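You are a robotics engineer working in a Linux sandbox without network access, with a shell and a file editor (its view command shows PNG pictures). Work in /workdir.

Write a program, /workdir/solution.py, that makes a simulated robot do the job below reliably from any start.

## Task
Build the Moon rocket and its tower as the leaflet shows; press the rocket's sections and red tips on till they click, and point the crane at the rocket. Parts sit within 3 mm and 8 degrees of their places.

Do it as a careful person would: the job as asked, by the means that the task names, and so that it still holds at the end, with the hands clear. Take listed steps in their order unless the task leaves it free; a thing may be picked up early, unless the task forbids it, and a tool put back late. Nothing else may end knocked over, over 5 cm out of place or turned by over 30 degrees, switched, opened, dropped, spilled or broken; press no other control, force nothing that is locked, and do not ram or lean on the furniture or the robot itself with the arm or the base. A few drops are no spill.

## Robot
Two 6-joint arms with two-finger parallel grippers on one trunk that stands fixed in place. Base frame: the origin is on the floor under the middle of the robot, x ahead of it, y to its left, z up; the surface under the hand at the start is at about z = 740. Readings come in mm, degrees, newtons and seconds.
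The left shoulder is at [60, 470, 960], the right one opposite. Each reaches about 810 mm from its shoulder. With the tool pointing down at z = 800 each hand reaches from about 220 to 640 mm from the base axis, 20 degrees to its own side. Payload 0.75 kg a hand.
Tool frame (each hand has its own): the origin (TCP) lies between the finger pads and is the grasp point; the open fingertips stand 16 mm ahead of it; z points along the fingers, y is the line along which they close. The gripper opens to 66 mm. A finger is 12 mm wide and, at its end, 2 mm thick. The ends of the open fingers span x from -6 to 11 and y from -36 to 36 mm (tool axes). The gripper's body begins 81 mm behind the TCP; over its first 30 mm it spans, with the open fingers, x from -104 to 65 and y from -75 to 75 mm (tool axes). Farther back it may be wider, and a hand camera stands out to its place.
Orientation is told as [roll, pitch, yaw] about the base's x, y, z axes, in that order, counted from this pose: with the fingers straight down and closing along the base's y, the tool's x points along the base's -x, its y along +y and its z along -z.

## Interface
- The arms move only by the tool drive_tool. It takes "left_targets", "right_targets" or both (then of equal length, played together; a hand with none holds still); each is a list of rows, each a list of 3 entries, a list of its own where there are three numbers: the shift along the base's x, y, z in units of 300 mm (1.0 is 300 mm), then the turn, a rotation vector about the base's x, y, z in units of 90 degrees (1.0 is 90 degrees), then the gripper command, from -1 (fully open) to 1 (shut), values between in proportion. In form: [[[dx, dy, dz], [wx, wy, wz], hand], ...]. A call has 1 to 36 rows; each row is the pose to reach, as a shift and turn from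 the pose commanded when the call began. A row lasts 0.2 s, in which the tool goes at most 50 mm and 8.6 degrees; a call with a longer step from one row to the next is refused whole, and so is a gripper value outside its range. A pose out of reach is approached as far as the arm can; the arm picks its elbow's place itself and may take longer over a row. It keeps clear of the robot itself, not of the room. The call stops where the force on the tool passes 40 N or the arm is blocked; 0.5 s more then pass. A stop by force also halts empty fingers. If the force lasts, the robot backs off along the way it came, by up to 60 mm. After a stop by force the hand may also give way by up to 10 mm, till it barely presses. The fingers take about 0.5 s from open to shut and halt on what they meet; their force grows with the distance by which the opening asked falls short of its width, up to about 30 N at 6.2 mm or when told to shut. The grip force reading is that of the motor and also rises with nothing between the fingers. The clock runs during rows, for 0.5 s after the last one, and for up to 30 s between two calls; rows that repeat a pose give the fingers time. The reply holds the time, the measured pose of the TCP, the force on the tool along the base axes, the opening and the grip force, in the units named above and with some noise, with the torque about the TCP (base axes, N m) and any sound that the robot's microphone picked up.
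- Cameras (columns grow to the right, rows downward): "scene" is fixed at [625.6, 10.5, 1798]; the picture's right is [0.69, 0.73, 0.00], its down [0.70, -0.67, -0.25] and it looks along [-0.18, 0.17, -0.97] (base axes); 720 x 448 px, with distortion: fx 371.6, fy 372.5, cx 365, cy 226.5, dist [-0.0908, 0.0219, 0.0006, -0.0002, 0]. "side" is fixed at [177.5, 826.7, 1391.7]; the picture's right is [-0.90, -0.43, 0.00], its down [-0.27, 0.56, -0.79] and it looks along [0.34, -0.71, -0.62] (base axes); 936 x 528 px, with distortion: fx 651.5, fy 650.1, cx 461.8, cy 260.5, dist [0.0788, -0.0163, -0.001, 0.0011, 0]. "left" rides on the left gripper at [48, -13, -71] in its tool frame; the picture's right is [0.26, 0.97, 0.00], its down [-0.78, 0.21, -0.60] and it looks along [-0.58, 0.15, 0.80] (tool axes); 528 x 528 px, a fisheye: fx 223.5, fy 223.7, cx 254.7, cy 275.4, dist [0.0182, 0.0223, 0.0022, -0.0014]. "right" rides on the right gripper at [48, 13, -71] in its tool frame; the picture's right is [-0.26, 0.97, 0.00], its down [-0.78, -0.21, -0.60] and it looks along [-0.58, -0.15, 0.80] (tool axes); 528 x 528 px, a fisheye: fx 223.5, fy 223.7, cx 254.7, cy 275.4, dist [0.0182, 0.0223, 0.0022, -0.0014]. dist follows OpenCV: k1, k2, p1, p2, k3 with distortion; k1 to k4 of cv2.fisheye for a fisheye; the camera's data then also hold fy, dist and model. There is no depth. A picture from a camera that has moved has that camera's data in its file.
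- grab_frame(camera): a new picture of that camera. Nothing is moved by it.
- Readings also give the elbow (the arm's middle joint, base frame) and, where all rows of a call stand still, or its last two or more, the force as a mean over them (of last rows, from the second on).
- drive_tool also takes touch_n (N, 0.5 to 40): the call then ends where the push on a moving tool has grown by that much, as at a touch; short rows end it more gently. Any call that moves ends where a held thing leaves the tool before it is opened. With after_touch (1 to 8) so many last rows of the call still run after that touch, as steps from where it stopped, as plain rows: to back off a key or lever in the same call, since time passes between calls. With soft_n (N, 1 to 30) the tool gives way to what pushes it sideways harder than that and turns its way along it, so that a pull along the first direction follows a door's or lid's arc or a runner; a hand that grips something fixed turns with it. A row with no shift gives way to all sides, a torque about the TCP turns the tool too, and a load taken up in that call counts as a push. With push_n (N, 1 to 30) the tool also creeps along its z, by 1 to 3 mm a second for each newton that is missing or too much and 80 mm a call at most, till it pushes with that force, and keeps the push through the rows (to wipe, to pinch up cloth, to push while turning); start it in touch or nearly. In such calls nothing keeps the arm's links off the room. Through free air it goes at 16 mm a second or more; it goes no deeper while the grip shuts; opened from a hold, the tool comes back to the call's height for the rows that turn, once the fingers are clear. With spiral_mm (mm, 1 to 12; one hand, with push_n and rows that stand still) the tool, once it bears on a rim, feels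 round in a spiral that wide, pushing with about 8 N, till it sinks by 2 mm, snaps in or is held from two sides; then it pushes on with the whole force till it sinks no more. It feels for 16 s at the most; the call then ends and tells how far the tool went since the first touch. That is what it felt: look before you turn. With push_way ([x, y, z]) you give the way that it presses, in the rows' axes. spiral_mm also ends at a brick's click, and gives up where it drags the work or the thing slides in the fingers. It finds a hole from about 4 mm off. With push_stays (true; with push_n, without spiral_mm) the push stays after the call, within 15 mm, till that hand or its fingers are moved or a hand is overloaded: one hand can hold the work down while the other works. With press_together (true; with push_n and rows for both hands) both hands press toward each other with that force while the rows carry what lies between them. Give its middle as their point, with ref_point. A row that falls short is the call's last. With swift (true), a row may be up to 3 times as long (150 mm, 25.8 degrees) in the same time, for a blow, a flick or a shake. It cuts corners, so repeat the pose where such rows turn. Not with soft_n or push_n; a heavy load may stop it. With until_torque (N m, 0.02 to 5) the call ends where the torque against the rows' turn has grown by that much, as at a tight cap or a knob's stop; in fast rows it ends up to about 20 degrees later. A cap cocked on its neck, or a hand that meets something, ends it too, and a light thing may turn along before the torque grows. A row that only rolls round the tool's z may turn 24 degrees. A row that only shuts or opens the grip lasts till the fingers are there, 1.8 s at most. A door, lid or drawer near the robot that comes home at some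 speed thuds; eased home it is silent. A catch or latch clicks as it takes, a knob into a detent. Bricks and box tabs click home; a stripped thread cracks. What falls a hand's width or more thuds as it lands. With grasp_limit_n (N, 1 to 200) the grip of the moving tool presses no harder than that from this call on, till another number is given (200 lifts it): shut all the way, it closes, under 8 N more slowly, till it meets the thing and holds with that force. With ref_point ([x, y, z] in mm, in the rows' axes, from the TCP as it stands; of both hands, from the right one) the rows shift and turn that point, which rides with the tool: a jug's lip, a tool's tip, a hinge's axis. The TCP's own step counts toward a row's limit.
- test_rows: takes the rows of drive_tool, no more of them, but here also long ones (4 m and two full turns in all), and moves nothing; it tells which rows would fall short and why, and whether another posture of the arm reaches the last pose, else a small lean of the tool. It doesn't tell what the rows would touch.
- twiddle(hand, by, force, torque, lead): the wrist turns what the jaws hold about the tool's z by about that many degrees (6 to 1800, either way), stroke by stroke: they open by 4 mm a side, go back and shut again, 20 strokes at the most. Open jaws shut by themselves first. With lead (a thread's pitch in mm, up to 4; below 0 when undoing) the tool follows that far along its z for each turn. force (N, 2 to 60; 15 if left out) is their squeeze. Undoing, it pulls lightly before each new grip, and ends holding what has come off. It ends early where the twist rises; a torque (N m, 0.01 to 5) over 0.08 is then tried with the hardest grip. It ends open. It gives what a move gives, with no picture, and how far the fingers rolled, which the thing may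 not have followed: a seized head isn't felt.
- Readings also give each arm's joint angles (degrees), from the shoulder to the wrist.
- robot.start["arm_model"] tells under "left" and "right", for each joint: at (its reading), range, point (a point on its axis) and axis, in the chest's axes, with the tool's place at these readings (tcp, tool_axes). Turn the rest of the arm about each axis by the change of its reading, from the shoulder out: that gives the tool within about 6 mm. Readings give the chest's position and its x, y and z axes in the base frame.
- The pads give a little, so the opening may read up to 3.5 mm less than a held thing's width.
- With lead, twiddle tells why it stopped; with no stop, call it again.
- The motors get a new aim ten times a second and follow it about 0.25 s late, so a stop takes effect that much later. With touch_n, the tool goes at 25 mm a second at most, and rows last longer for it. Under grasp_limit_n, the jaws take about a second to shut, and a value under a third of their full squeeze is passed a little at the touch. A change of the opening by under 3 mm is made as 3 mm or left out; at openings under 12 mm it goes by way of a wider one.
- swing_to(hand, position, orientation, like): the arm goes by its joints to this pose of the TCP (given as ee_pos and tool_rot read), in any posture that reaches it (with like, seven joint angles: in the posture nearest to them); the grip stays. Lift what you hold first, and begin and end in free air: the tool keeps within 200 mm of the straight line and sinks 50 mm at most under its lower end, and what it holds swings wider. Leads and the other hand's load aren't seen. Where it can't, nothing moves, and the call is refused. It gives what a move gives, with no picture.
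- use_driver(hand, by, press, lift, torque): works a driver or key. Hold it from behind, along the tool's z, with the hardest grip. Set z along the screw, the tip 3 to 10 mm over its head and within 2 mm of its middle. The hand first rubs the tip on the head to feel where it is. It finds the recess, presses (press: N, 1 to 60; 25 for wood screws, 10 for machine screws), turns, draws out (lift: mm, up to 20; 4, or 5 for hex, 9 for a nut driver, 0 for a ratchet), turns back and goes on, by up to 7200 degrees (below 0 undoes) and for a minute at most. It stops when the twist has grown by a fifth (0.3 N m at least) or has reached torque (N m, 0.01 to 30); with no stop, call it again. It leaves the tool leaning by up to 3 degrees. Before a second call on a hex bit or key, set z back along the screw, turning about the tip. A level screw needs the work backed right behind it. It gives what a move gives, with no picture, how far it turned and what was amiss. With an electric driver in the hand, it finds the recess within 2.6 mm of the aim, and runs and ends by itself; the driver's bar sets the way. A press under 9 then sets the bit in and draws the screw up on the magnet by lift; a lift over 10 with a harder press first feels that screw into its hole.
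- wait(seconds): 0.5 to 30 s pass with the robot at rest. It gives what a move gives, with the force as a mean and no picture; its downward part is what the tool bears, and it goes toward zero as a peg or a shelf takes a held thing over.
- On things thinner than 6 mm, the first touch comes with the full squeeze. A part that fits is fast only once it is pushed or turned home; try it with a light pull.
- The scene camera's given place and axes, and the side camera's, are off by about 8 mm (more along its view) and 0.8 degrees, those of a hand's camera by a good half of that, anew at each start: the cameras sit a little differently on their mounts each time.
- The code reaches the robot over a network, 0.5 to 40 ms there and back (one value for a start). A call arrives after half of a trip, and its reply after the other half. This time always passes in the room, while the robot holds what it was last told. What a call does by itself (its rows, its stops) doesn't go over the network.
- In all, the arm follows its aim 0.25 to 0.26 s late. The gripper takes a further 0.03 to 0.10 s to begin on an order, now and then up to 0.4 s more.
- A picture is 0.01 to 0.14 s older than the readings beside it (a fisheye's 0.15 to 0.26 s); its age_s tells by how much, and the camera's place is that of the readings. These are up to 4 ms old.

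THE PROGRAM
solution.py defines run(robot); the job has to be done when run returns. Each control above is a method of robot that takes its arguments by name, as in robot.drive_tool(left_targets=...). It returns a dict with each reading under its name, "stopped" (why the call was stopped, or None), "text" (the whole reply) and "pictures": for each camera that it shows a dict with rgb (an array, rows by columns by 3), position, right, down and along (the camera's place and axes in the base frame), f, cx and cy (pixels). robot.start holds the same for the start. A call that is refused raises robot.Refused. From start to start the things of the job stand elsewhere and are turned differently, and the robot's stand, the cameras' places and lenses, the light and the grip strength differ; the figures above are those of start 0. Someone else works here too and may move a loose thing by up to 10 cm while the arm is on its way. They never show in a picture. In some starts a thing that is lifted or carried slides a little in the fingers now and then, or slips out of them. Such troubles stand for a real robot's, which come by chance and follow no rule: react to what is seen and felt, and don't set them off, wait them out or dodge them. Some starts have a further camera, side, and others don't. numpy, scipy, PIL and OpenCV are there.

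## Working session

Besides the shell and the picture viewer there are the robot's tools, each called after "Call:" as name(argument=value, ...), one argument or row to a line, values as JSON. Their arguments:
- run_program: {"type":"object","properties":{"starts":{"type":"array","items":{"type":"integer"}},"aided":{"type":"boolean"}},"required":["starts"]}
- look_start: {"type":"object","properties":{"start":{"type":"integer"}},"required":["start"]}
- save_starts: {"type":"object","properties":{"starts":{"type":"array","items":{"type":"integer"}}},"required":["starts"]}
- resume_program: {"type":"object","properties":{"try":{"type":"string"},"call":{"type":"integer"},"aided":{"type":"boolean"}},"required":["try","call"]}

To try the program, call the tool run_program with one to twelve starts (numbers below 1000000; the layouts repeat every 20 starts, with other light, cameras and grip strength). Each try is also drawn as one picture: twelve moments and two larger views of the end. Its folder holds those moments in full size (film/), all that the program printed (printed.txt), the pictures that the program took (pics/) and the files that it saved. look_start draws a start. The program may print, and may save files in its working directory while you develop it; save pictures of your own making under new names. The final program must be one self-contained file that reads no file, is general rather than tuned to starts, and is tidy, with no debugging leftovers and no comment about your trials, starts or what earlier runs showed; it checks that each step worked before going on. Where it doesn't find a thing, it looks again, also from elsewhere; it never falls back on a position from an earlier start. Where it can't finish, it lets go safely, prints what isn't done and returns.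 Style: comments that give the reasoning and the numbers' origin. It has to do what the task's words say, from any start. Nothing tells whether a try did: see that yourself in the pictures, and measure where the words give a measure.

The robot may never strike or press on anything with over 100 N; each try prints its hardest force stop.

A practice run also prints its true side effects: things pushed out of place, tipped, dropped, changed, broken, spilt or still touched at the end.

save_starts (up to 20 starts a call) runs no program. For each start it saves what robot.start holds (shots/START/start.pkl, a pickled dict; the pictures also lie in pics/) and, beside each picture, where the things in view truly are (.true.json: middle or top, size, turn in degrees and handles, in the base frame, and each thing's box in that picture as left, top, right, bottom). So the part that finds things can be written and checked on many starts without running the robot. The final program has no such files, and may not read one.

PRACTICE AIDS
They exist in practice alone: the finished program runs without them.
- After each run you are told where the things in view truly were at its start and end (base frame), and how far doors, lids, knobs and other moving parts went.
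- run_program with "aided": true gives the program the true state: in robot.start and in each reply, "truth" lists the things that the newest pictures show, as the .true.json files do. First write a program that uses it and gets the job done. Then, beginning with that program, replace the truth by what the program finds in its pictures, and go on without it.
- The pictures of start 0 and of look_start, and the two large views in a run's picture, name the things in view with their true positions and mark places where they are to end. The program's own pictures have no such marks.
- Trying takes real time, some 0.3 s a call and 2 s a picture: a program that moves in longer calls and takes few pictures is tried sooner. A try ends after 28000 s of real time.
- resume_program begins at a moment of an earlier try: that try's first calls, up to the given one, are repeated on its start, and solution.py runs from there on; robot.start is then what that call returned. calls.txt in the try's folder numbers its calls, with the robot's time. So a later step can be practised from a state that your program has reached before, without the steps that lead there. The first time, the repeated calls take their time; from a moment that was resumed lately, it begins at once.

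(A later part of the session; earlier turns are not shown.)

```bash
cd /workdir; cat src/j_survey.py
```

```text
# ------------------------------------------------------------------ getting about, and keeping track

class Mishap(Exception):
    """A step didn't work out; it may be tried again."""


class Surveyor(Rig):
    """Knows where everything is: the landmarks, the loose parts and what must not be touched.

    Whatever a picture fails to show at its place goes into lost, to be searched for."""

    # Large parts are looked for first, so that their pixels aren't taken for small ones.
    KIT = ["first", "second", "tail", "tower", "tower", "booster", "booster", "ring", "third", "crane", "tip", "tip",
           "fin", "fin", "fin", "fin", "capsule", "escape"]
    # The share of its edges that a thing must show. True things mostly show 60 % or more, wrong places under 40 %.
    SURE, FOUND, MISSED = 0.6, 0.5, 0.35
    PLENTY = 100  # points on the pad's edges; fewer may all be on one straight edge, and fit anywhere along it
    # Heights, headings and tilts of the hand for seeing a spot from several sides.
    VIEWS = (210, 0, 10), (185, -40, 10), (185, 40, 10), (165, 0, -10)

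    def __init__(self, robot):
        super().__init__(robot)
        self.outlines = {arm: Outline(arm) for arm in self.arms}
        self.obstacles = [Body("stand", stand_shape(), np.eye(4))]
        self.pad, self.trays, self.loose, self.lost, self.parked = None, [], [], [], set()
        self.bumps = []  # bodies that mark where the floor isn't flat
        self.finders = {name: Finder(name, kind.shape, range(0, kind.period, ROUND), kind.period)
                        for name, kind in KINDS.items()}
        for name, shape, headings in (("leaflet", leaflet_shape(), range(-45, 46, ROUND)),  # it faces its reader
                                      ("green tray", tray_shape("green"), range(0, 180, ROUND)),
                                      ("blue tray", tray_shape("blue"), range(0, 180, ROUND)),
                                      ("pad", pad_shape(), range(0, 360, ROUND))):
            self.finders[name] = Finder(name, shape, headings)

    def built(self):
        return [body for body in self.things if body not in self.landmarks + self.loose]

    # -------------------------------------------------------------- moving

    def travel(self, arm, goal):
        path = route(self.outlines[arm], goal, self.things + self.obstacles)
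        if path is None:
            raise Mishap("there is no room on the way")
        self.parked.discard(arm)
        self.follow(arm, path, rest=2)
        if self.cut_short:
            raise Mishap("the arm was stopped on its way")
        # No friction is as large as 2.5 degrees, so the robot must then have changed its command by itself.
        if not arm.sure or abs(arm.q - path[-1]).max() > np.radians(2.5):
            self.take_command(arm)
            self.move(arm, goal, 8, rest=2)

    def park(self, arm):
        """Takes a hand to the side of the table, out of the other's way and the scene camera's."""
        if arm not in self.parked:
            self.travel(arm, shift(280, arm.side * 520, 1040) @ TOOL_DOWN)
            self.parked.add(arm)

    def work_with(self, arm):
        for other in self.arms:
            if other is not arm:
                self.park(other)

    def correct(self, arm, goal, tolerance, tries=2):
        """Friction leaves a move off by about a millimetre each way, by chance, so another may do better."""
        for _ in range(tries):
            miss = goal[:3, 3] - arm.T[:3, 3]
            if norm(miss[:2]) < tolerance and abs(miss[2]) < 1.8:
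                break
            self.move(arm, goal, 4)

    def view(self, arm, point, height, heading, tilt):
        """Brings a hand's camera to where it has a point of the table in view, ahead of the fingers, if it can."""
        way = point[:2] - arm.chain.shoulder[:2]
        for higher, back, ahead in sorted(itertools.product((0, 50, 110, 180), (0, 50, 100), (0, 20)), key=sum):
            x, y = arm.chain.shoulder[:2] + unit(way) * np.clip(norm(way) - 70 - back, 250, 510 + 3 * ahead - back)
            place = upright(x, y, TABLE_Z + height + higher, bearing(way) + heading)
            goal = place @ turn("y", -tilt - ahead) @ TOOL_DOWN
            load = apply(arm.held.local, KINDS[arm.held.name].skin) if arm.held else np.zeros((0, 3))
            others = [body for body in self.things + self.obstacles if body is not arm.held]
            if strain(arm, goal) < 3 and self.outlines[arm].room(arm.angles(goal), OPEN, others, load) > 2.4:
                self.work_with(arm)
                arm.opening = arm.opening if arm.held else OPEN
                self.travel(arm, goal)
                return True
        return False

    def nearest_arm(self, point):
        return min(self.arms, key=lambda arm: (arm.held is None, norm(point[:2] - arm.chain.shoulder[:2])))

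    # -------------------------------------------------------------- looking

    def shown(self, fit, body):
        """The share of a body's edges that fit, and their number.

        Glare can wipe out a flat thing's edges, so what is built on it may vouch for it."""
        share, count = fit.seen(body)
        return max(share, fit.seen(body, *(part for part in self.built() if part.rides(body)))[0]), count

    def missed(self, fit, body):
        """Whether a picture that shows enough of a body's place doesn't show the body; a lost one must show well."""
        share, count = self.shown(fit, body)
        return (count < self.PLENTY or share < self.SURE) if body in self.lost else (count > 40 and share < self.MISSED)

    def look(self, picture, free=None, reach=(9, 3), guesses=300, without=()):
        """Fits the arm, the landmarks and the free things to a picture of a hand.

        A tray that doesn't fit is just left out, since each part on it is looked for by itself."""
        free, covariance = free or {}, self.covariance.copy()
        fixed = [body for body in self.things if body not in [*self.loose, *free] and not any(map(body.rides, without))]
        fit = self.fit(picture, fixed + list(free), free, reach, guesses)
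        share, count = self.shown(fit, self.pad)
        if self.pad in fixed and share < self.SURE and count >= self.PLENTY:  # a wider search catches it after a nudge
            fit.undo()
            self.loosen(self.pad, 8)
            fit = self.fit(picture, fixed + list(free), free, (max(reach[0], 30), 9, 3), max(guesses, 2000))
            if self.shown(fit, self.pad)[0] < max(share + 0.15, self.SURE) or fit.seen(self.pad)[1] < self.PLENTY:
                fit.undo()
                self.covariance = covariance.copy()
                fit = self.fit(picture, fixed + list(free), free, reach, guesses)
        moved = [body for body in self.landmarks if body in fixed and self.missed(fit, body)]
        gone = self.pad in moved and (count >= self.PLENTY or self.pad in self.lost)
        self.lost = [body for body in self.lost if body not in fixed] + ([self.pad] if gone else [])
        if not moved:
            self.accept(fit)
            return fit
        fit.undo()
        self.covariance = covariance
        return self.look(picture, free, reach, guesses, [*without, *moved])

    def check_on_others(self, picture, but):
        """Refines the loose parts that a picture shows from near by, and notes those that have gone."""
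        for part in self.loose:
            if part not in [but, *self.lost] and norm(part.T[:3, 3] - picture.T[:3, 3]) < 260:
                fit = Fit([picture], self.things, [part], {part: resting_spread(part, 1.5)}, reach=(8, 3), guesses=100)
                if self.missed(fit, part):  # from so near, a part that is only some mm off needs a wider search
                    fit.undo()
                    fit = Fit([picture], self.things, [part], {part: resting_spread(part, 4)}, None, (24, 8, 3), 600)
                    self.lost += [part] if fit.seen(part)[0] < self.SURE else []
                if fit.seen(part)[0] < 0.7 or fit.seen(part)[1] < 40:
                    fit.undo()

    def scout(self, arm, point, views=VIEWS, reach=(12, 4), guesses=500, without=()):
        """Pictures of a spot from several sides. Each stays put beside the nearest landmark as that is refined."""
        pictures = []
        for view in views:
            if self.view(arm, point, *view):
                pictures.append(self.shoot(arm))
                self.look(pictures[-1], None, reach, guesses, without)
                pictures[-1].freeze(min(self.landmarks, key=lambda body: norm(body.T[:2, 3] - point[:2])))
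        return pictures

    # -------------------------------------------------------------- finding

    def spots(self, spacing, middle=None, radius=np.inf):
        """Where a thing may rest (x, y, floor): anywhere within reach, or near some point."""
        grid = lattice(*WORK_AREA, spacing)
        grid = grid if middle is None else grid[norm(grid - middle[:2]) < radius]
        return np.c_[grid, floor_under(self.landmarks, grid)[0]]

    def settle_on_floor(self, part):
        """Makes a loose part ride on the tray or pad that it rests on, and lifts it if a fit has sunk it into that."""
        middle = apply(part.T, part.shape.middle)[None, :2]
        part.attach(next((body for body in self.landmarks if floor_under([body], middle)[0] > TABLE_Z), None))
        sunk = floor_under(self.landmarks, middle)[0][0] - apply(part.T, KINDS[part.name].skin)[:, 2].min()
        part.T = shift(z=max(sunk, 0) * lies(part)) @ part.T

    def far_views(self):
        """Pictures of the table, best first: from the fixed cameras with the arms parked, then with the arms elsewhere
        since they may hide things, and at last from a raised hand."""
        cameras = [camera for camera in ("scene", "side") if camera in self.robot.start["pictures"]]
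        postures = [(arm, np.array([450, arm.side * y])) for y in (250, 0, -200) for arm in self.arms]
        for arm, point in [(None, None)] * 2 + postures:
            if arm is None or self.view(arm, point, 300, 0, 10):
                yield from (Picture(self.robot.grab_frame(camera=camera)["pictures"][camera]) for camera in cameras)
        yield from (self.shoot(arm) for arm, point in postures if self.view(arm, point, 300, 0, 10))

    def find_landmarks(self):
        """Finds the leaflet, the trays and the pad. A fair find counts only once a few pictures have shown no better."""
        found, stand, sources = {}, self.obstacles[:1], {}
        shares = dict.fromkeys(("leaflet", "green tray", "blue tray", "pad"), 0.0)
        spots = np.insert(lattice((200, -650), (900, 650), 14), 2, TABLE_Z, axis=1)
        for number, picture in enumerate(self.far_views()):
            picture.freeze()
            enough = 0.75 if number < 3 else self.SURE
            known = stand + [found[name] for name in found if shares[name] > enough]
            view = Evidence(picture, [], known)
            for name in (name for name in shares if shares[name] <= enough):
                where = spots[spots[:, 0] > 480] if name == "leaflet" else spots  # it stands behind the rest
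                body, share = self.finders[name].find([view], where, known)
                if share > max(shares[name], self.SURE):
                    found[name], shares[name], sources[name] = body, share, picture
                    known.append(body)
                    view.explain([body])
            if min(shares.values()) > enough:
                break
        else:
            raise Mishap("the leaflet, the trays and the pad weren't all found")
        self.obstacles[1:] = [found["leaflet"]]
        self.pad, self.trays = found["pad"], [found["green tray"], found["blue tray"]]
        self.begin_with([*self.trays, self.pad])
        self.loose, self.lost = [], []
        for name in ("green tray", "blue tray"):  # another camera is off in another way
            self.loosen(found[name], 0 if sources[name] is sources["pad"] else 12)

    def align(self, pictures):
        """Makes the trays and some pictures agree, since parts are told by how they differ from their ground."""
        play = spread(1.5, 1.5, 1.5, 0.3, 0.3, 0.3)
        for picture in pictures:
            picture.freeze()
        for tray in self.trays:
            near = [picture for picture in pictures if norm(picture.T[:2, 3] - tray.T[:2, 3]) < 230]
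            free = {tray: spread(10, 10, yaw=3), **dict.fromkeys(near, play)}
            fit = Fit(near, self.things, [tray], free, reach=(30, 9, 3), guesses=2000)
            if self.missed(fit, tray):
                fit.undo()
                self.relocate(tray, near)
            self.loosen(tray, 2)
        for picture in pictures:
            Fit([picture], self.things, self.landmarks, {picture: play}, reach=(8, 3), guesses=100)

    def adopt(self, part):
        self.things.append(part)
        self.loose.append(part)

    def find_parts(self, names, pictures, spots, faint, former=()):
        """Looks for loose parts at spots in pictures of the hands; returns the names of those not found for sure.

        Doubtful finds are added to faint, each with the share of its edges that it shows.
        former are the lost parts as they were last seen, since one that was missed may still be there."""
        others = self.obstacles + [body for body in self.things if body not in self.landmarks]
        views, missing = [Evidence(picture, self.landmarks, others) for picture in pictures], list(names)
        # A find that is faint or lies may be a piece of another part, so it has to wait till those are accounted for.
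        for choosy, name in itertools.product((True, False), names):
            if not views or name not in missing:
                continue
            hints = [part.T for part in former if part.name == name]
            part, share = self.finders[name].find(views, spots, self.things, hints)
            if share < self.FOUND or choosy and (share < KINDS[name].sure or lies(part)):
                continue
            self.settle_on_floor(part)
            if share < KINDS[name].sure:
                faint.append((share, part))
                continue
            missing.remove(name)
            self.adopt(part)
            for view in views:
                view.explain([part])
                # Each part that is found also pins the pictures down better for the smaller ones to come.
                play = spread(0.7, 0.7, 0.7, 0.15, 0.15, 0.15)
                Fit([view.picture], self.things, self.things, {view.picture: play}, reach=(3,))
        return missing

    def search(self, names, near, faint=(), former=()):
        """Looks for parts round a point, then round the landmarks, then all over the table.

        A doubtful find is first looked at from near by; it counts only if no better one shows anywhere."""
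        faint, done = list(faint), []
        wider = [body.T[:2, 3] for body in self.landmarks] + list(lattice((320, -480), (700, 500), 240))
        points = [near[:2]] + sorted(wider, key=lambda point: norm(point - near[:2]))
        while names and points:
            leads = [part.T[:2, 3] for _, part in sorted(faint, key=lambda find: -find[0])[:3] if part.name in names]
            leads = [lead for lead in leads if all(norm(lead - point) > 50 for point in done)]
            done.append(leads[0] if leads else points.pop(0))
            pictures = self.scout(self.nearest_arm(done[-1]), done[-1])
            self.align(pictures)
            names = self.find_parts(names, pictures, self.spots(4, done[-1], 180), faint, former)
        for _, part in sorted(faint, key=lambda find: -find[0]):
            if part.name in names and all(norm((part.T - other.T)[:2, 3]) > 20 for other in self.loose):
                names.remove(part.name)
                self.adopt(part)
        if names:
            raise Mishap(f"the {names[0]} is nowhere to be seen")

    def calibrate(self, arm):
        """Learns an arm's errors roughly. Till then its readings and the landmarks may together be 45 px off.

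        So wide a search can go astray, so it counts only if the pad then fits well; the trays just lead the way."""
        for view in (240, 0, 10), (210, 35, 25), (210, -35, 20), (290, 0, 0), (180, 0, 30):
            if self.view(arm, self.pad.T[:3, 3], *view) and arm.find_mount(picture := self.shoot(arm)):
                fit = self.fit(picture, self.landmarks, None, (48, 20, 9, 4), 4000)
                share, count = fit.seen(self.pad)
                if share > self.SURE and count >= self.PLENTY:
                    self.accept(fit)
                    for tray in self.trays:
                        self.loosen(tray, 5)
                    return
                fit.undo()
        raise Mishap(f"the {arm.hand} hand can't make out its fingers or the pad")

    def survey(self):
        """Finds all loose parts anew. While nothing is built, the landmarks and the arms' errors are found anew too."""
        built, pictures = self.built(), []
        if not built:
            for arm in self.arms:
                self.park(arm)
            self.find_landmarks()
        # The arm that sees the pad from nearer goes first, which leaves less in doubt for the other.
        for arm in sorted(self.arms, key=lambda arm: arm is not self.nearest_arm(self.pad.T[:3, 3])):
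            if not built:
                self.calibrate(arm)
            # A far tray's plain edges are easily taken for others, so trays count only from near by.
            sides = (210, 35, 25), (210, -35, 20)
            pictures += self.scout(arm, self.pad.T[:3, 3], sides, (24, 9, 3), 2000, self.trays)
            for tray, other in itertools.permutations(self.trays):
                if self.nearest_arm(tray.T[:3, 3]) is arm:
                    pictures += self.scout(arm, tray.T[:3, 3], self.VIEWS, (24, 9, 3), 2000, [other])
        self.things, self.loose, self.lost = self.landmarks + built, [], [self.pad] if self.pad in self.lost else []
        self.recover()
        self.align(pictures)
        spots, missing = self.spots(4), collections.Counter(self.KIT) - collections.Counter(part.name for part in built)
        spots, faint = spots[spots[:, 2] == TABLE_Z + TRAY_FLOOR], []
        self.search(self.find_parts(list(missing.elements()), pictures, spots, faint), self.trays[0].T[:3, 3], faint)
        if not built:  # the fins come in holders, whose low ribs stay on the tray
            self.bumps = [Body("holder", part.shape, part.T, part.parent) for part in self.loose if part.name == "fin"]

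    def relocate(self, landmark, pictures):
        """Finds a tray or the pad that was moved, if it can; what stands on it goes along."""
        grounds = [body for body in self.landmarks if body is not landmark]
        others = [body for body in self.things + self.obstacles if not body.rides(landmark)]
        views = [Evidence(picture, grounds, others, [landmark]) for picture in pictures]
        spots = self.spots(8, landmark.T[:3, 3], 140) * (1, 1, 0) + (0, 0, TABLE_Z)
        body, share = self.finders[landmark.name].find(views, spots, others) if views else (None, 0)
        if share > self.FOUND:
            # A tray looks the same either way round, and a shove doesn't turn it so far.
            landmark.T = upright(*body.T[:3, 3], yaw_of(landmark.T) + wrap(yaw_of(body.T) - yaw_of(landmark.T), 180))
            self.loosen(landmark, 3)
        return share > self.FOUND

    def recover(self):
        """Searches for whatever is lost. A part can be searched for only with empty hands."""
        if self.pad in self.lost:
            self.lost.remove(self.pad)  # it may show again from elsewhere
            middle = self.pad.T[:3, 3]
            pictures = self.scout(self.nearest_arm(middle), middle, ((260, 0, 10), (230, -40, 10), (230, 40, 10)))
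            if self.pad in self.lost:
                if not self.relocate(self.pad, pictures):
                    raise Mishap("the pad isn't to be found")
                self.lost.remove(self.pad)
        parts = sorted(self.lost, key=lambda part: self.KIT.index(part.name))
        if parts and not any(arm.held for arm in self.arms):
            for part in parts:
                for listed in (self.lost, self.loose, self.things):
                    listed.remove(part)
            self.search([part.name for part in parts], parts[0].T[:3, 3], (), parts)
```

```bash
cd /workdir; cat src/d_vision.py; cat rs.py; cat ex/dbg.py
```

```text
# ------------------------------------------------------------------ pictures

class Picture(Frame):
    """A picture with its lens. T is the camera's pose (right, down, along), as read at first."""

    def __init__(self, data):
        self.rgb = np.asarray(data["rgb"], np.float32)
        u, _, v = np.linalg.svd(np.c_[data["right"], data["down"], data["along"]])
        self.read = pose(data["position"], u @ v)
        super().__init__(self.read)
        self.focal = float(data["f"])
        self.lens = np.array([[self.focal, 0, data["cx"]], [0, data.get("fy", self.focal), data["cy"]], [0, 0, 1]])
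        self.distortion = np.array(data.get("dist", np.zeros(5)), float)
        self.fisheye = data.get("model") == "fisheye"
        self.fingers = []

    def freeze(self, anchor=None):
        """Leaves a hand's picture where it was taken, as seen from an anchor or the room, and the fingers in it too."""
        self.attach(anchor)
        for finger in self.fingers:
            finger.attach(self)

    def project(self, points):
        T = self.T
        x, y, z = np.moveaxis((points - T[:3, 3]) @ T[:3, :3], -1, 0)
        k = self.distortion
        if self.fisheye:
            r = np.hypot(x, y) + 1e-9
            angle = np.minimum(np.arctan2(r, z), 1.5)
            a2 = angle * angle
            scale = angle * (1 + a2 * (k[0] + a2 * (k[1] + a2 * (k[2] + a2 * k[3])))) / r
            x, y = x * scale, y * scale
        else:
            x, y = x / np.maximum(z, 1), y / np.maximum(z, 1)
            r2 = np.minimum(x * x + y * y, 2)
            scale = 1 + r2 * (k[0] + r2 * (k[1] + r2 * k[4]))
            x, y = (x * scale + 2 * k[2] * x * y + k[3] * (r2 + 2 * x * x),
                    y * scale + 2 * k[3] * x * y + k[2] * (r2 + 2 * y * y))
        return np.stack([x, y], -1) * self.lens.diagonal()[:2] + self.lens[:2, 2]

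    def rays(self, pixels):
        """The directions that pixels look along, in the base frame."""
        undistort = cv2.fisheye.undistortPoints if self.fisheye else cv2.undistortPoints
        flat = undistort(pixels.reshape(-1, 1, 2).astype(float), self.lens, self.distortion)
        return unit(np.c_[flat[:, 0], np.ones(len(flat))]) @ self.T[:3, :3].T

    def shows(self, pixels, margin=6):
        rows, columns = self.rgb.shape[:2]
        inside = np.all((pixels > margin) & (pixels < (columns - margin, rows - margin)), axis=-1)
        if self.fisheye:  # the lens's image circle is as wide as the picture
            inside &= norm(pixels - self.lens[:2, 2]) < columns / 2 - margin
        return inside

    def sample(self, pixels, image=None):
        """Colours at pixels given as an array of rows x columns x 2."""
        image = self.rgb if image is None else image
        return cv2.remap(image, pixels.astype(np.float32), None, cv2.INTER_LINEAR, borderMode=cv2.BORDER_REPLICATE)


class Edges:
    """The edges of some bodies that a picture should show, one sample every few pixels."""

    FIELDS = "owner group kind local tangent contrast slack weight".split()

    def __init__(self, picture, bodies, wanted, spacing=3.0):
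        self.picture, self.bodies = picture, bodies + picture.fingers
        eye = picture.T[:3, 3]
        runs = []
        for body in wanted:
            local_eye = apply(inverse(body.T), eye)
            lines = [(*edge, STEP) for solid in body.shape.solids for edge in solid.edges(local_eye)]
            runs += [(self.bodies.index(body), *line) for line in lines + body.shape.lines]
        sizes = [len(run[1]) for run in runs]
        self.owner, self.kind = (np.repeat([run[k] for run in runs], sizes) for k in (0, 3))
        self.local, self.tangent = (np.vstack([run[k] for run in runs]) for k in (1, 2))
        self.group = np.repeat(np.arange(len(runs)), sizes)
        count = sum(sizes)
        self.contrast, self.slack, self.weight = np.zeros((count, 3)), np.ones((count, 2)), np.ones(count)
        self.place()
        strides = np.r_[0, np.minimum(norm(np.diff(self.pixels, axis=0)), spacing)]
        self.keep(picture.shows(self.pixels) & (np.diff(np.cumsum(strides) // spacing, prepend=-1) > 0))
        self.judge()

    def keep(self, mask):
        for field in self.FIELDS:
            setattr(self, field, getattr(self, field)[mask])
        self.place()

    def place(self):
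        """Projects the samples. 'across' is how far (px) an edge moves for each mm that it is shifted."""
        poses = np.array([body.T for body in self.bodies])[self.owner]
        self.points = np.einsum("nij,nj->ni", poses[:, :3, :3], self.local) + poses[:, :3, 3]
        tangent = np.einsum("nij,nj->ni", poses[:, :3, :3], self.tangent)
        self.sight = self.points - self.picture.T[:3, 3]
        self.side = unit(np.cross(self.sight, tangent))
        probes = self.points + 0.1 * np.stack([0 * tangent, tangent, self.side])
        self.pixels, ahead, beside = self.picture.project(probes)
        self.along = unit(ahead - self.pixels)
        self.normal = self.along[:, ::-1] * (-1, 1)
        rate = 10 * ((beside - self.pixels) * self.normal).sum(1)
        self.normal *= np.sign(rate)[:, None]
        self.across = self.side * abs(rate)[:, None]
        self.doubt = np.array([body.shape.doubt for body in self.bodies])[self.owner] * abs(rate)

    def judge(self):
        """Casts rays 0.3 and 2.2 px to both sides: drops hidden samples, and distrusts crowded ones."""
        offsets = np.array([-2.2, -0.3, 0.3, 2.2])[:, None, None] / self.picture.focal
        rays = unit(unit(self.sight) + offsets * self.side).reshape(-1, 3)
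        found = cast(self.bodies, self.picture.T[:3, 3], rays)
        far_a, a, b, far_b = zip(*(np.split(field, 4) for field in found))
        distance = norm(self.sight)
        own = [(hit[1] == self.owner) & (abs(hit[0] - distance) < 2 + 0.03 * distance) for hit in (a, b)]
        free = np.minimum(a[0], b[0]) > 0.97 * distance - 2
        # Light comes from above, so tops are brighter than walls.
        shade = [PAINT_LOG[hit[3]] + np.log(0.65 + 0.35 * np.maximum(hit[2][:, 2:], 0)) for hit in (a, b)]
        self.contrast = shade[1] - shade[0]
        self.slack = np.c_[0.3 * np.maximum(PAINT_SLACK[a[3]], PAINT_SLACK[b[3]]) + 0.45 * abs(self.contrast.mean(1)),
                           np.hypot(HUE_SLACK[a[3]], HUE_SLACK[b[3]])]
        rounded = np.array([body.shape.rounded for body in self.bodies] + [False])

        def alike(p, q):
            smooth = ((p[2] * q[2]).sum(1) > 0.85) & (abs(p[0] - q[0]) < 0.08 * p[0])
            return (p[1] == q[1]) & (p[3] == q[3]) & (smooth | rounded[p[1]])

        self.weight = np.where(alike(a, far_a) & alike(b, far_b), 1.0, 0.15)
        faint = (self.kind == DARK_LINE) & (norm(self.across) < 1.15)  # thinner than half a pixel
        self.keep((own[0] | own[1]) & free & ~faint & (alike(a, b) == (self.kind != STEP)))

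    def rates(self, free):
        """How far (px) each sample moves for a unit step of each column of the spreads of the free things."""
        rates = 0
        for thing, sigma in free.items():
            sign = np.array([body.rides(thing) - self.picture.rides(thing) for body in self.bodies])[self.owner]
            turning = np.cross(self.points - thing.T[:3, 3], self.across)
            rates = rates + np.c_[self.across, turning] @ sigma * sign[:, None]
        return rates

    def precision(self, doubt):
        """Each sample scatters by 0.3 px, and all along one edge may share a bias of 0.15 px and the model's error."""
        return self.weight / (0.3 ** 2 + (0.15 ** 2 + doubt ** 2) * np.bincount(self.group, self.weight)[self.group])

    def search(self, reach):
        """Finds what could be each edge within reach (px): offsets and likelihoods, samples x candidates."""
        offsets = np.arange(-2 * int(reach) - 10, 2 * int(reach) + 11) / 2
        line = self.pixels[:, None] + offsets[:, None] * self.normal[:, None]
        colour = np.mean([self.picture.sample(line + k * self.along[:, None]) for k in (-1, 0, 1)], axis=0)
        level = gaussian_filter1d(colour.mean(2), 4, axis=1) + 25
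        response = norm(gaussian_filter1d(colour, 1.4, axis=1, order=1)) / level / 0.035
        for kind, channel, width, faint in ((DARK_LINE, (0.33, 0.33, 0.33), 2.2, 0.0012),
                                            (YELLOW_LINE, (-0.5, -0.5, 1), 3.6, 0.0015)):
            rows = self.kind == kind
            ridge = gaussian_filter1d(colour[rows] @ channel, width, axis=1, order=2, truncate=6)
            response[rows] = np.maximum(ridge, 0) / level[rows] / faint
        before, here, after = response[:, 7:-9], response[:, 8:-8], response[:, 9:-7]
        peak = (here > before) & (here >= after)
        likely = np.where(peak, here ** 2 / (here ** 2 + 1), 0)
        # The change of colour across a true edge is about what the two paints give.
        logs = np.log(colour + 6)
        miss = logs[:, 12:-4] - logs[:, 4:-12] - self.contrast[:, None]
        bright = miss.mean(2)
        cost = (bright / self.slack[:, :1]) ** 2 + (norm(miss - bright[..., None]) / self.slack[:, 1:]) ** 2
        likely *= np.where(self.kind[:, None] == STEP, 0.08 + 0.92 * np.exp(-cost / 2), 1)
        where = offsets[8:-8] + 0.25 * (after - before) / np.maximum(2 * here - before - after, 1e-9) * peak
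        best = np.argsort(-likely, axis=1)[:, :2 + int(reach) // 3]
        return np.take_along_axis(where, best, 1), np.take_along_axis(likely, best, 1)


def agreement(found, moved, blur):
    """Shares of the candidates, and each sample's support, once the model's edges have moved so far (px)."""
    where, likely = found
    share = likely * np.exp(-0.5 * ((where - moved[..., None]) / np.reshape(blur, (-1, 1))) ** 2)
    return share, share.sum(-1)


def settle(found, rates, weight, vote, prior, start, blurs):
    """Least squares with soft matches, from coarse to fine. Returns the steps, their information and a score."""
    x = start
    for blur in blurs:
        share, support = agreement(found, rates @ x, blur)
        aim = (share * found[0]).sum(1) / (support + 1e-9)
        w = weight * support / (support + 0.15) * np.minimum(1, 1.7 * blurs[-1] / blur)
        information = rates.T @ (rates * w[:, None]) + np.eye(len(x))
        x = np.linalg.solve(information, rates.T @ (w * aim) - prior)
    support = agreement(found, rates @ x, blurs[-1])[1]
    return x, information, (vote * np.log1p(support / 0.15)).sum() * 0.5 - 0.5 * ((x + prior) ** 2).sum()


class Fit:
    """Moves things until the edges of the wanted bodies lie on those in some pictures.

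    free maps each thing that may move (a body, a hand, the camera) to the spread of its pose;
    what rides on it moves along. The spreads in linked share their columns, which come first."""

    def __init__(self, pictures, bodies, wanted, free, linked=None, reach=(6, 3), guesses=0):
        linked = linked or {}
        ends = np.cumsum([max([0] + [sigma.shape[1] for sigma in linked.values()])]
                         + [sigma.shape[1] for sigma in free.values()])
        self.free = {thing: np.zeros((6, ends[-1])) for thing in [*linked, *free]}
        for thing, sigma in linked.items():
            self.free[thing][:, :ends[0]] = sigma
        for (thing, sigma), first, last in zip(free.items(), ends, ends[1:]):
            self.free[thing][:, first:last] = sigma
        self.before = {thing: thing.local for thing in self.free}
        self.x, self.information, self.support = np.zeros(ends[-1]), np.eye(ends[-1]), None
        for number, pixels in enumerate(reach):
            spacing = 3.0 if pixels < 8 else 5.0
            self.edges = [Edges(picture, bodies, wanted, spacing) for picture in pictures if wanted]
            self.edges = [edges for edges in self.edges if len(edges.owner)]
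            if not self.edges:
                break
            found = np.concatenate([edges.search(pixels) for edges in self.edges], axis=1)
            rates = np.vstack([edges.rates(self.free) for edges in self.edges])
            # A roughly modelled edge pulls little, but that it is matched at all counts as much as for any other.
            weight, vote = np.hstack([(edges.precision(edges.doubt), edges.precision(0)) for edges in self.edges])
            doubt = np.concatenate([edges.doubt for edges in self.edges])
            guessing = guesses and (number == 0 or pixels > 12)
            widest = max(1.5, pixels / 6) if guessing else pixels / 2
            finest = max(0.7, pixels / 16)  # over a long way, the edges don't move quite in proportion
            blurs = np.r_[np.geomspace(widest, finest, 6 + int(pixels) // 2), finest, finest]
            blurs = np.hypot(blurs[:, None], 0.7 * doubt)
            # Where all is about right as it is, a wide blur may only lure the fit away to other edges.
            results = [settle(found, rates, weight, vote, self.x, 0 * self.x, blurs[first:]) for first in (0, -4)]
            # All is guessed at once, then the free things alone, whose few edges count for little beside the others'.
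            for kept in sorted({0, ends[0]} - {ends[-1]}) if guessing else ():
                trials = np.random.default_rng(0).normal(size=(guesses, len(self.x)))
                trials *= np.linspace(0, 1.3, guesses)[:, None]
                trials[:, :kept] = max(results, key=lambda result: result[2])[0][:kept]
                some = slice(None, None, 1 + len(weight) // 250)
                votes = [np.log1p(agreement(found[:, some], batch @ rates[some].T, widest)[1] / 0.15) @ vote[some]
                         for batch in np.array_split(trials, guesses // 100)]  # all at once would fill 300 MB
                results += [settle(found, rates, weight, vote, self.x, start, blurs)
                            for start in trials[np.argsort(-np.concatenate(votes))[:5]]]
            step, self.information, _ = max(results, key=lambda result: result[2])
            self.support = agreement(found, rates @ step, blurs[-1])[1]
            self.x = self.x + step
            for thing, sigma in self.free.items():
                thing.T = nudge(thing.T, sigma @ step)

    def undo(self):
        for thing, local in self.before.items():
            thing.local = local

    def seen(self, *bodies):
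        """The share of these bodies' expected edges that the pictures bear out, and their number.

        Thin lines don't count: from afar they are too faint, and a grid also fits when it is a square off."""
        weight = np.zeros(0)
        for edges in self.edges:
            meant = np.array([body in bodies for body in edges.bodies])[edges.owner]
            weight = np.r_[weight, edges.weight * (edges.kind != DARK_LINE) * meant]
        return (weight @ (self.support > 0.15) / weight.sum(), weight.sum()) if weight.any() else (0.0, 0.0)
"""replays recorded surveys offline: rs.py RUN.."""
from off import *
import truth
V='-v' in sys.argv
def dd(d): return np.r_[d[:3],np.degrees(d[3:])]
class Fake:
    class Refused(Exception): pass
    def __init__(s,run):
        s.n=int(run.split('start')[1]); s.start=pickle.load(open(f'/workdir/shots/{s.n}/start.pkl','rb'))
        F=sorted([f for f in glob.glob(f'/workdir/runs/{run}/pics/*.json') if not f.endswith('true.json') and not f.split('/')[-1].startswith('000')],key=lambda f:int(f.split('/')[-1].split('_')[0]))
        s.scene=[f for f in F if 'scene' in f][0]; s.hand=[f for f in F if 'scene' not in f][:14]
    def data(s,f): return {**json.load(open(f)),'rgb':cv2.imread(f[:-5]+'.png')[...,::-1]}
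    def grab_frame(s,camera): return {'pictures':{camera:s.start['pictures']['side'] if camera=='side' else s.data(s.scene if camera=='scene' else s.next)}}
class Stop(Exception): pass
class S(Builder):
    def take_command(s,arm): pass
    def park(s,arm): pass
    def travel(s,arm,goal):
        best=(1e9,None)
        for f in s.robot.hand:
            if arm.hand in f.split('/')[-1]:
                j=json.load(open(f)); T=Picture({**j,'rgb':np.zeros((2,2,3))}).read@inverse(arm.given_mount); d=gap(T,goal)
                best=min(best,(norm(d[:3])+200*norm(d[3:]),f))
        if best[0]>70: raise Stop('no such picture %.0f'%best[0])
        s.robot.next=best[1]; s.forget(arm,300)
    def view(s,*a):
        try: return super().view(*a)
        except Stop as e:
            if V: print('   (no picture)')
            return False
    def search(s,names,near,faint=(),former=()): s.missing=list(names); s.faint=[(round(x,2),p.name) for x,p in faint]
    def look(s,pic,*a,**k):
        P=[x.T for x in s.landmarks]; T=pic.parent.T; f=super().look(pic,*a,**k)
        if V: print('  look',pic.parent.hand,*['%s %.2f/%d'%(x.name[0],*f.seen(x))+(' MOVED%s'%dd(gap(p,x.T))[[0,1,5]] if norm(gap(p,x.T))>2 else '') for x,p in zip(s.landmarks,P) if f.seen(x)[1]>10],'arm',dd(gap(T,pic.parent.T))[:3],'LOST' if s.lost else '')
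        s.shares+= [(x.name[0],f.seen(x)[0]) for x in s.landmarks if f.seen(x)[1]>150]
        return f
_find=Finder.find
def find(f,views,*a):
    b,sh=_find(f,views,*a)
    if b: b.share=sh
    FOUND.append((f.name,sh)); return b,sh
Finder.find=find
NAMES={'first':'first','second':'second','tail':'tail','tower':'tower','booster':'booster','ring':'ring','third':'third','crane':'crane','fin':'fin','capsule':'capsule'}
def main(run):
    global FOUND; FOUND=[]
    t=time.process_time(); r=Fake(run); b=S(r); b.missing=[]; b.shares=[]
    try: b.survey()
    except Mishap as e: print('MISHAP',e)
    TT=truth.things(r.n); out=[]; errs=[]
    for p in b.loose:
        c=[x for x in TT if p.name in x['name'] and not (p.name=='tower' and ('crane' in x['name'] or 'escape' in x['name']))]
        m=apply(p.T,p.shape.middle if p.name!='crane' else (24.7,0,15))
        e=min([(norm(m[:2]-x['centre'][:2]),tuple(m[:2]-x['centre'][:2])) for x in c])[1] if c else None
        if e is not None: errs.append(e)
        p.e=e
    mean=np.median(errs,0) if errs else 0
    for p in b.loose:
        bad=p.e is not None and norm(np.array(p.e)-mean)>9
        out.append('%s%02.0f%s%s'%(p.name[:3],100*p.share,'L' if lies(p) else '','(BAD %.0f)'%norm(np.array(p.e)-mean) if bad else ''))
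    sh=lambda k:'%s %.2f/%.2f'%(k,np.min([s for n,s in b.shares if n==k] or [0]),np.mean([s for n,s in b.shares if n==k] or [0]))
    print(run,sh('p'),sh('g'),sh('b'),'off',np.round(mean,1),'cpu %.0f'%(time.process_time()-t),'\n   ',*out,'MISSING %s'%[(n,round(s,2)) for n,s in FOUND if n in b.missing and s<b.FOUND] if b.missing else '',getattr(b,'faint','') or '',flush=True)
    return b
ALL='016_start21 016_start22 016_start23 016_start25 028_start26 028_start27 028_start43 028_start45 032_start48 032_start49 032_start50 032_start51 033_start60 033_start64 033_start70 033_start72'.split()
if __name__=='__main__':
    A=[a for a in sys.argv[1:] if a!='-v']
    for run in (ALL[::2] if A==['a'] else ALL[1::2] if A==['b'] else [r for r in ALL if r[-2:] in A] or A): main(run)
import pickle,time,traceback,sys
np.set_printoptions(precision=1,suppress=True,linewidth=200)
LOG=[]; DRV=[]; OUT=open('log.txt','w'); CALLS=[0]
class Proxy:
    def __init__(s,robot): s.r=robot; s.start=robot.start; s.Refused=robot.Refused
    def __getattr__(s,n):
        f=getattr(s.r,n)
        def g(**k):
            r=f(**k); CALLS[0]+=1
            x=[l for l in r.get('text','').split('\n') if l and not l.startswith(('left_','right_','time','chest','left joints allow','right joints allow','left joint a','right joint a'))]
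            if x and n!='grab_frame': print('%4d         !!'%CALLS[0],x,file=OUT,flush=True)
            return r
        return g
def note(b,*a): print('%4d %5.0f'%(CALLS[0],b.reply['time']),*a,file=OUT,flush=True)
def dd(d): return np.r_[d[:3],np.degrees(d[3:])]
def hook(cls,name):
    def deco(f):
        orig=getattr(cls,name); setattr(cls,name,lambda self,*a,**k: f(orig,self,*a,**k))
    return deco
def held_err(b,arm):
    leg=getattr(b,'leg',None)
    if not arm.held or not leg: return ''
    st=leg.station.step; G=(st.ground(b.pad).T@st.local if st else leg.station.T)@leg.end_spin; d=dd(gap(G,arm.held.T))
    return 'part %s'%d if norm(d[:2])<30 else ''
@hook(Picture,'__init__')
def _(orig,p,data): orig(p,data); p.data=data
@hook(Rig,'follow')
def _(orig,b,arm,path,rest=1,free=True,**o):
    q0,c0,l0=arm.q,arm.chain.angles(arm.command),arm.bias.copy(); orig(b,arm,path,rest,free,**o)
    DRV.append(dict(call=CALLS[0],hand=arm.hand,q0=q0,c0=c0,path=np.array(path),cmd=arm.chain.angles(arm.command),q=arm.q,slack=arm.slack,lead=l0,free=free,rest=rest,stop=b.reply['stopped'],F=arm.force,J=arm.chain.jacobian(arm.q)))
@hook(Rig,'move')
def _(orig,b,arm,goal,*a,**k):
    orig(b,arm,goal,*a,**k); note(b,'  move',dd(gap(goal,arm.T))[:3],held_err(b,arm),'F',arm.force)
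@hook(Rig,'stir')
def _(orig,b,arm,c,r,f):
    orig(b,arm,c,r,f); note(b,'  stir',r,held_err(b,arm),'F',arm.force)
@hook(Rig,'grip')
def _(orig,b,arm,w,*a):
    T=arm.T; orig(b,arm,w,*a); note(b,'  grip',w,'->',arm.width,b.reply[arm.hand+'_grasp_force'],dd(gap(T,arm.T))[:3])
@hook(Rig,'bear')
def _(orig,b,arm,line,f):
    orig(b,arm,line,f); L=b.line; note(b,'    bear %d trim'%f,(line-L)[:2,3],'off',dd(gap(L,arm.T)),'F',arm.force,'w',arm.width)
@hook(Rig,'press')
def _(orig,b,arm,line,most,done):
    b.line=line; orig(b,arm,line,most,done)
@hook(Surveyor,'travel')
def _(orig,b,arm,goal):
    orig(b,arm,goal); note(b,' travel',arm.hand,goal[:3,3].round(),dd(gap(goal,arm.T))[:3],'q',np.degrees(arm.q).round(),'bias',np.degrees(arm.bias))
@hook(Surveyor,'look')
def _(orig,b,pic,free=None,*a,**k):
    arm=pic.parent; T=arm.T; B={x:x.local for x in free or {}}; P=[x.T for x in b.landmarks]
    f=orig(b,pic,free,*a,**k)
    note(b,'  look',*['%s %.2f/%d'%(x.name[0],*f.seen(x))+(' MOVED%s'%dd(gap(p,x.T))[[0,1,5]] if norm(gap(p,x.T))>2 else '') for x,p in zip(b.landmarks,P) if f.seen(x)[1]>10],'arm',dd(gap(T,arm.T))[:3],*['| %s %.2f/%d %s'%(x.name,*f.seen(x),dd(gap(B[x],x.local))) for x in B],held_err(b,arm),'LOST %s'%[x.name for x in b.lost] if b.lost else '')
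    LOG.append(dict(call=CALLS[0],pic={k:v for k,v in pic.data.items() if k!='rgb'},T=pic.T,hand=arm.hand,q=arm.q,width=arm.width,tool=arm.T,bodies=[(x.name,x.T,getattr(x.parent,'hand',None)) for x in b.things]))
    return f
@hook(Finder,'find')
def _(orig,f,views,*a):
    t=time.process_time(); body,share=orig(f,views,*a)
    print('           FIND',f.name,'%.2f'%share,*((body.T[:3,3].round(),'yaw %.0f lean %.0f'%(yaw_of(body.T),lean_of(body.T))) if body else ()),'views',len(views),'cpu %.1f'%(time.process_time()-t),file=OUT,flush=True); return body,share
@hook(Builder,'take')
def _(orig,b,part,leg):
    b.leg=leg; h=leg.hold
    note(b,'TAKE',part.name,part.T[:3,3].round(),'lean %.0f'%lean_of(part.T),leg.arm.hand,'tilt %.0f'%bearing([-h[2,2],h[:3,2]@np.cross(h[:3,1],(0,0,1))]),'grip',(h@GRIP_POINT)[:3,3],'to',leg.station.step.title if leg.station.step else leg.station.T[:3,3].round())
    orig(b,part,leg)
for _n in ('mount','set_down','put_away','search','relocate','confirm','press_home','audit','draw_pad','mend'):
    hook(Builder,_n)(lambda orig,b,*a,_n=_n: (note(b,' '+_n.upper()),orig(b,*a))[1])
@hook(Surveyor,'align')
def _(orig,b,pics):
    P=[x.T for x in b.trays]; orig(b,pics); note(b,' ALIGN',*[dd(gap(p,x.T))[[0,1,5]] for p,x in zip(P,b.trays)])
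@hook(Surveyor,'missed')
def _(orig,b,fit,body):
    r=orig(b,fit,body)
    if r or (sys._getframe(2).f_code.co_name=='audit'): note(b,'    missed' if r else '    audit',body.name,'%.2f/%d'%fit.seen(body))
    return r
@hook(Mishap,'__init__')
def _(orig,e,*a): orig(e,*a); print('%4d       MISHAP'%CALLS[0],*a,file=OUT,flush=True)
_print=print
def print(*a,**k):
    if 'file' not in k and sys.exc_info()[0] not in (None,Mishap): _print('EXC',traceback.format_exc(),file=OUT,flush=True)
    _print(*a,**k)
_run=run
def run(robot):
    t=time.time()
    try: _run(Proxy(robot))
    finally:
        pickle.dump(LOG,open('log.pkl','wb')); pickle.dump(DRV,open('drv.pkl','wb')); print('real %.0f cpu %.0f'%(time.time()-t,time.process_time()),file=OUT,flush=True)
```

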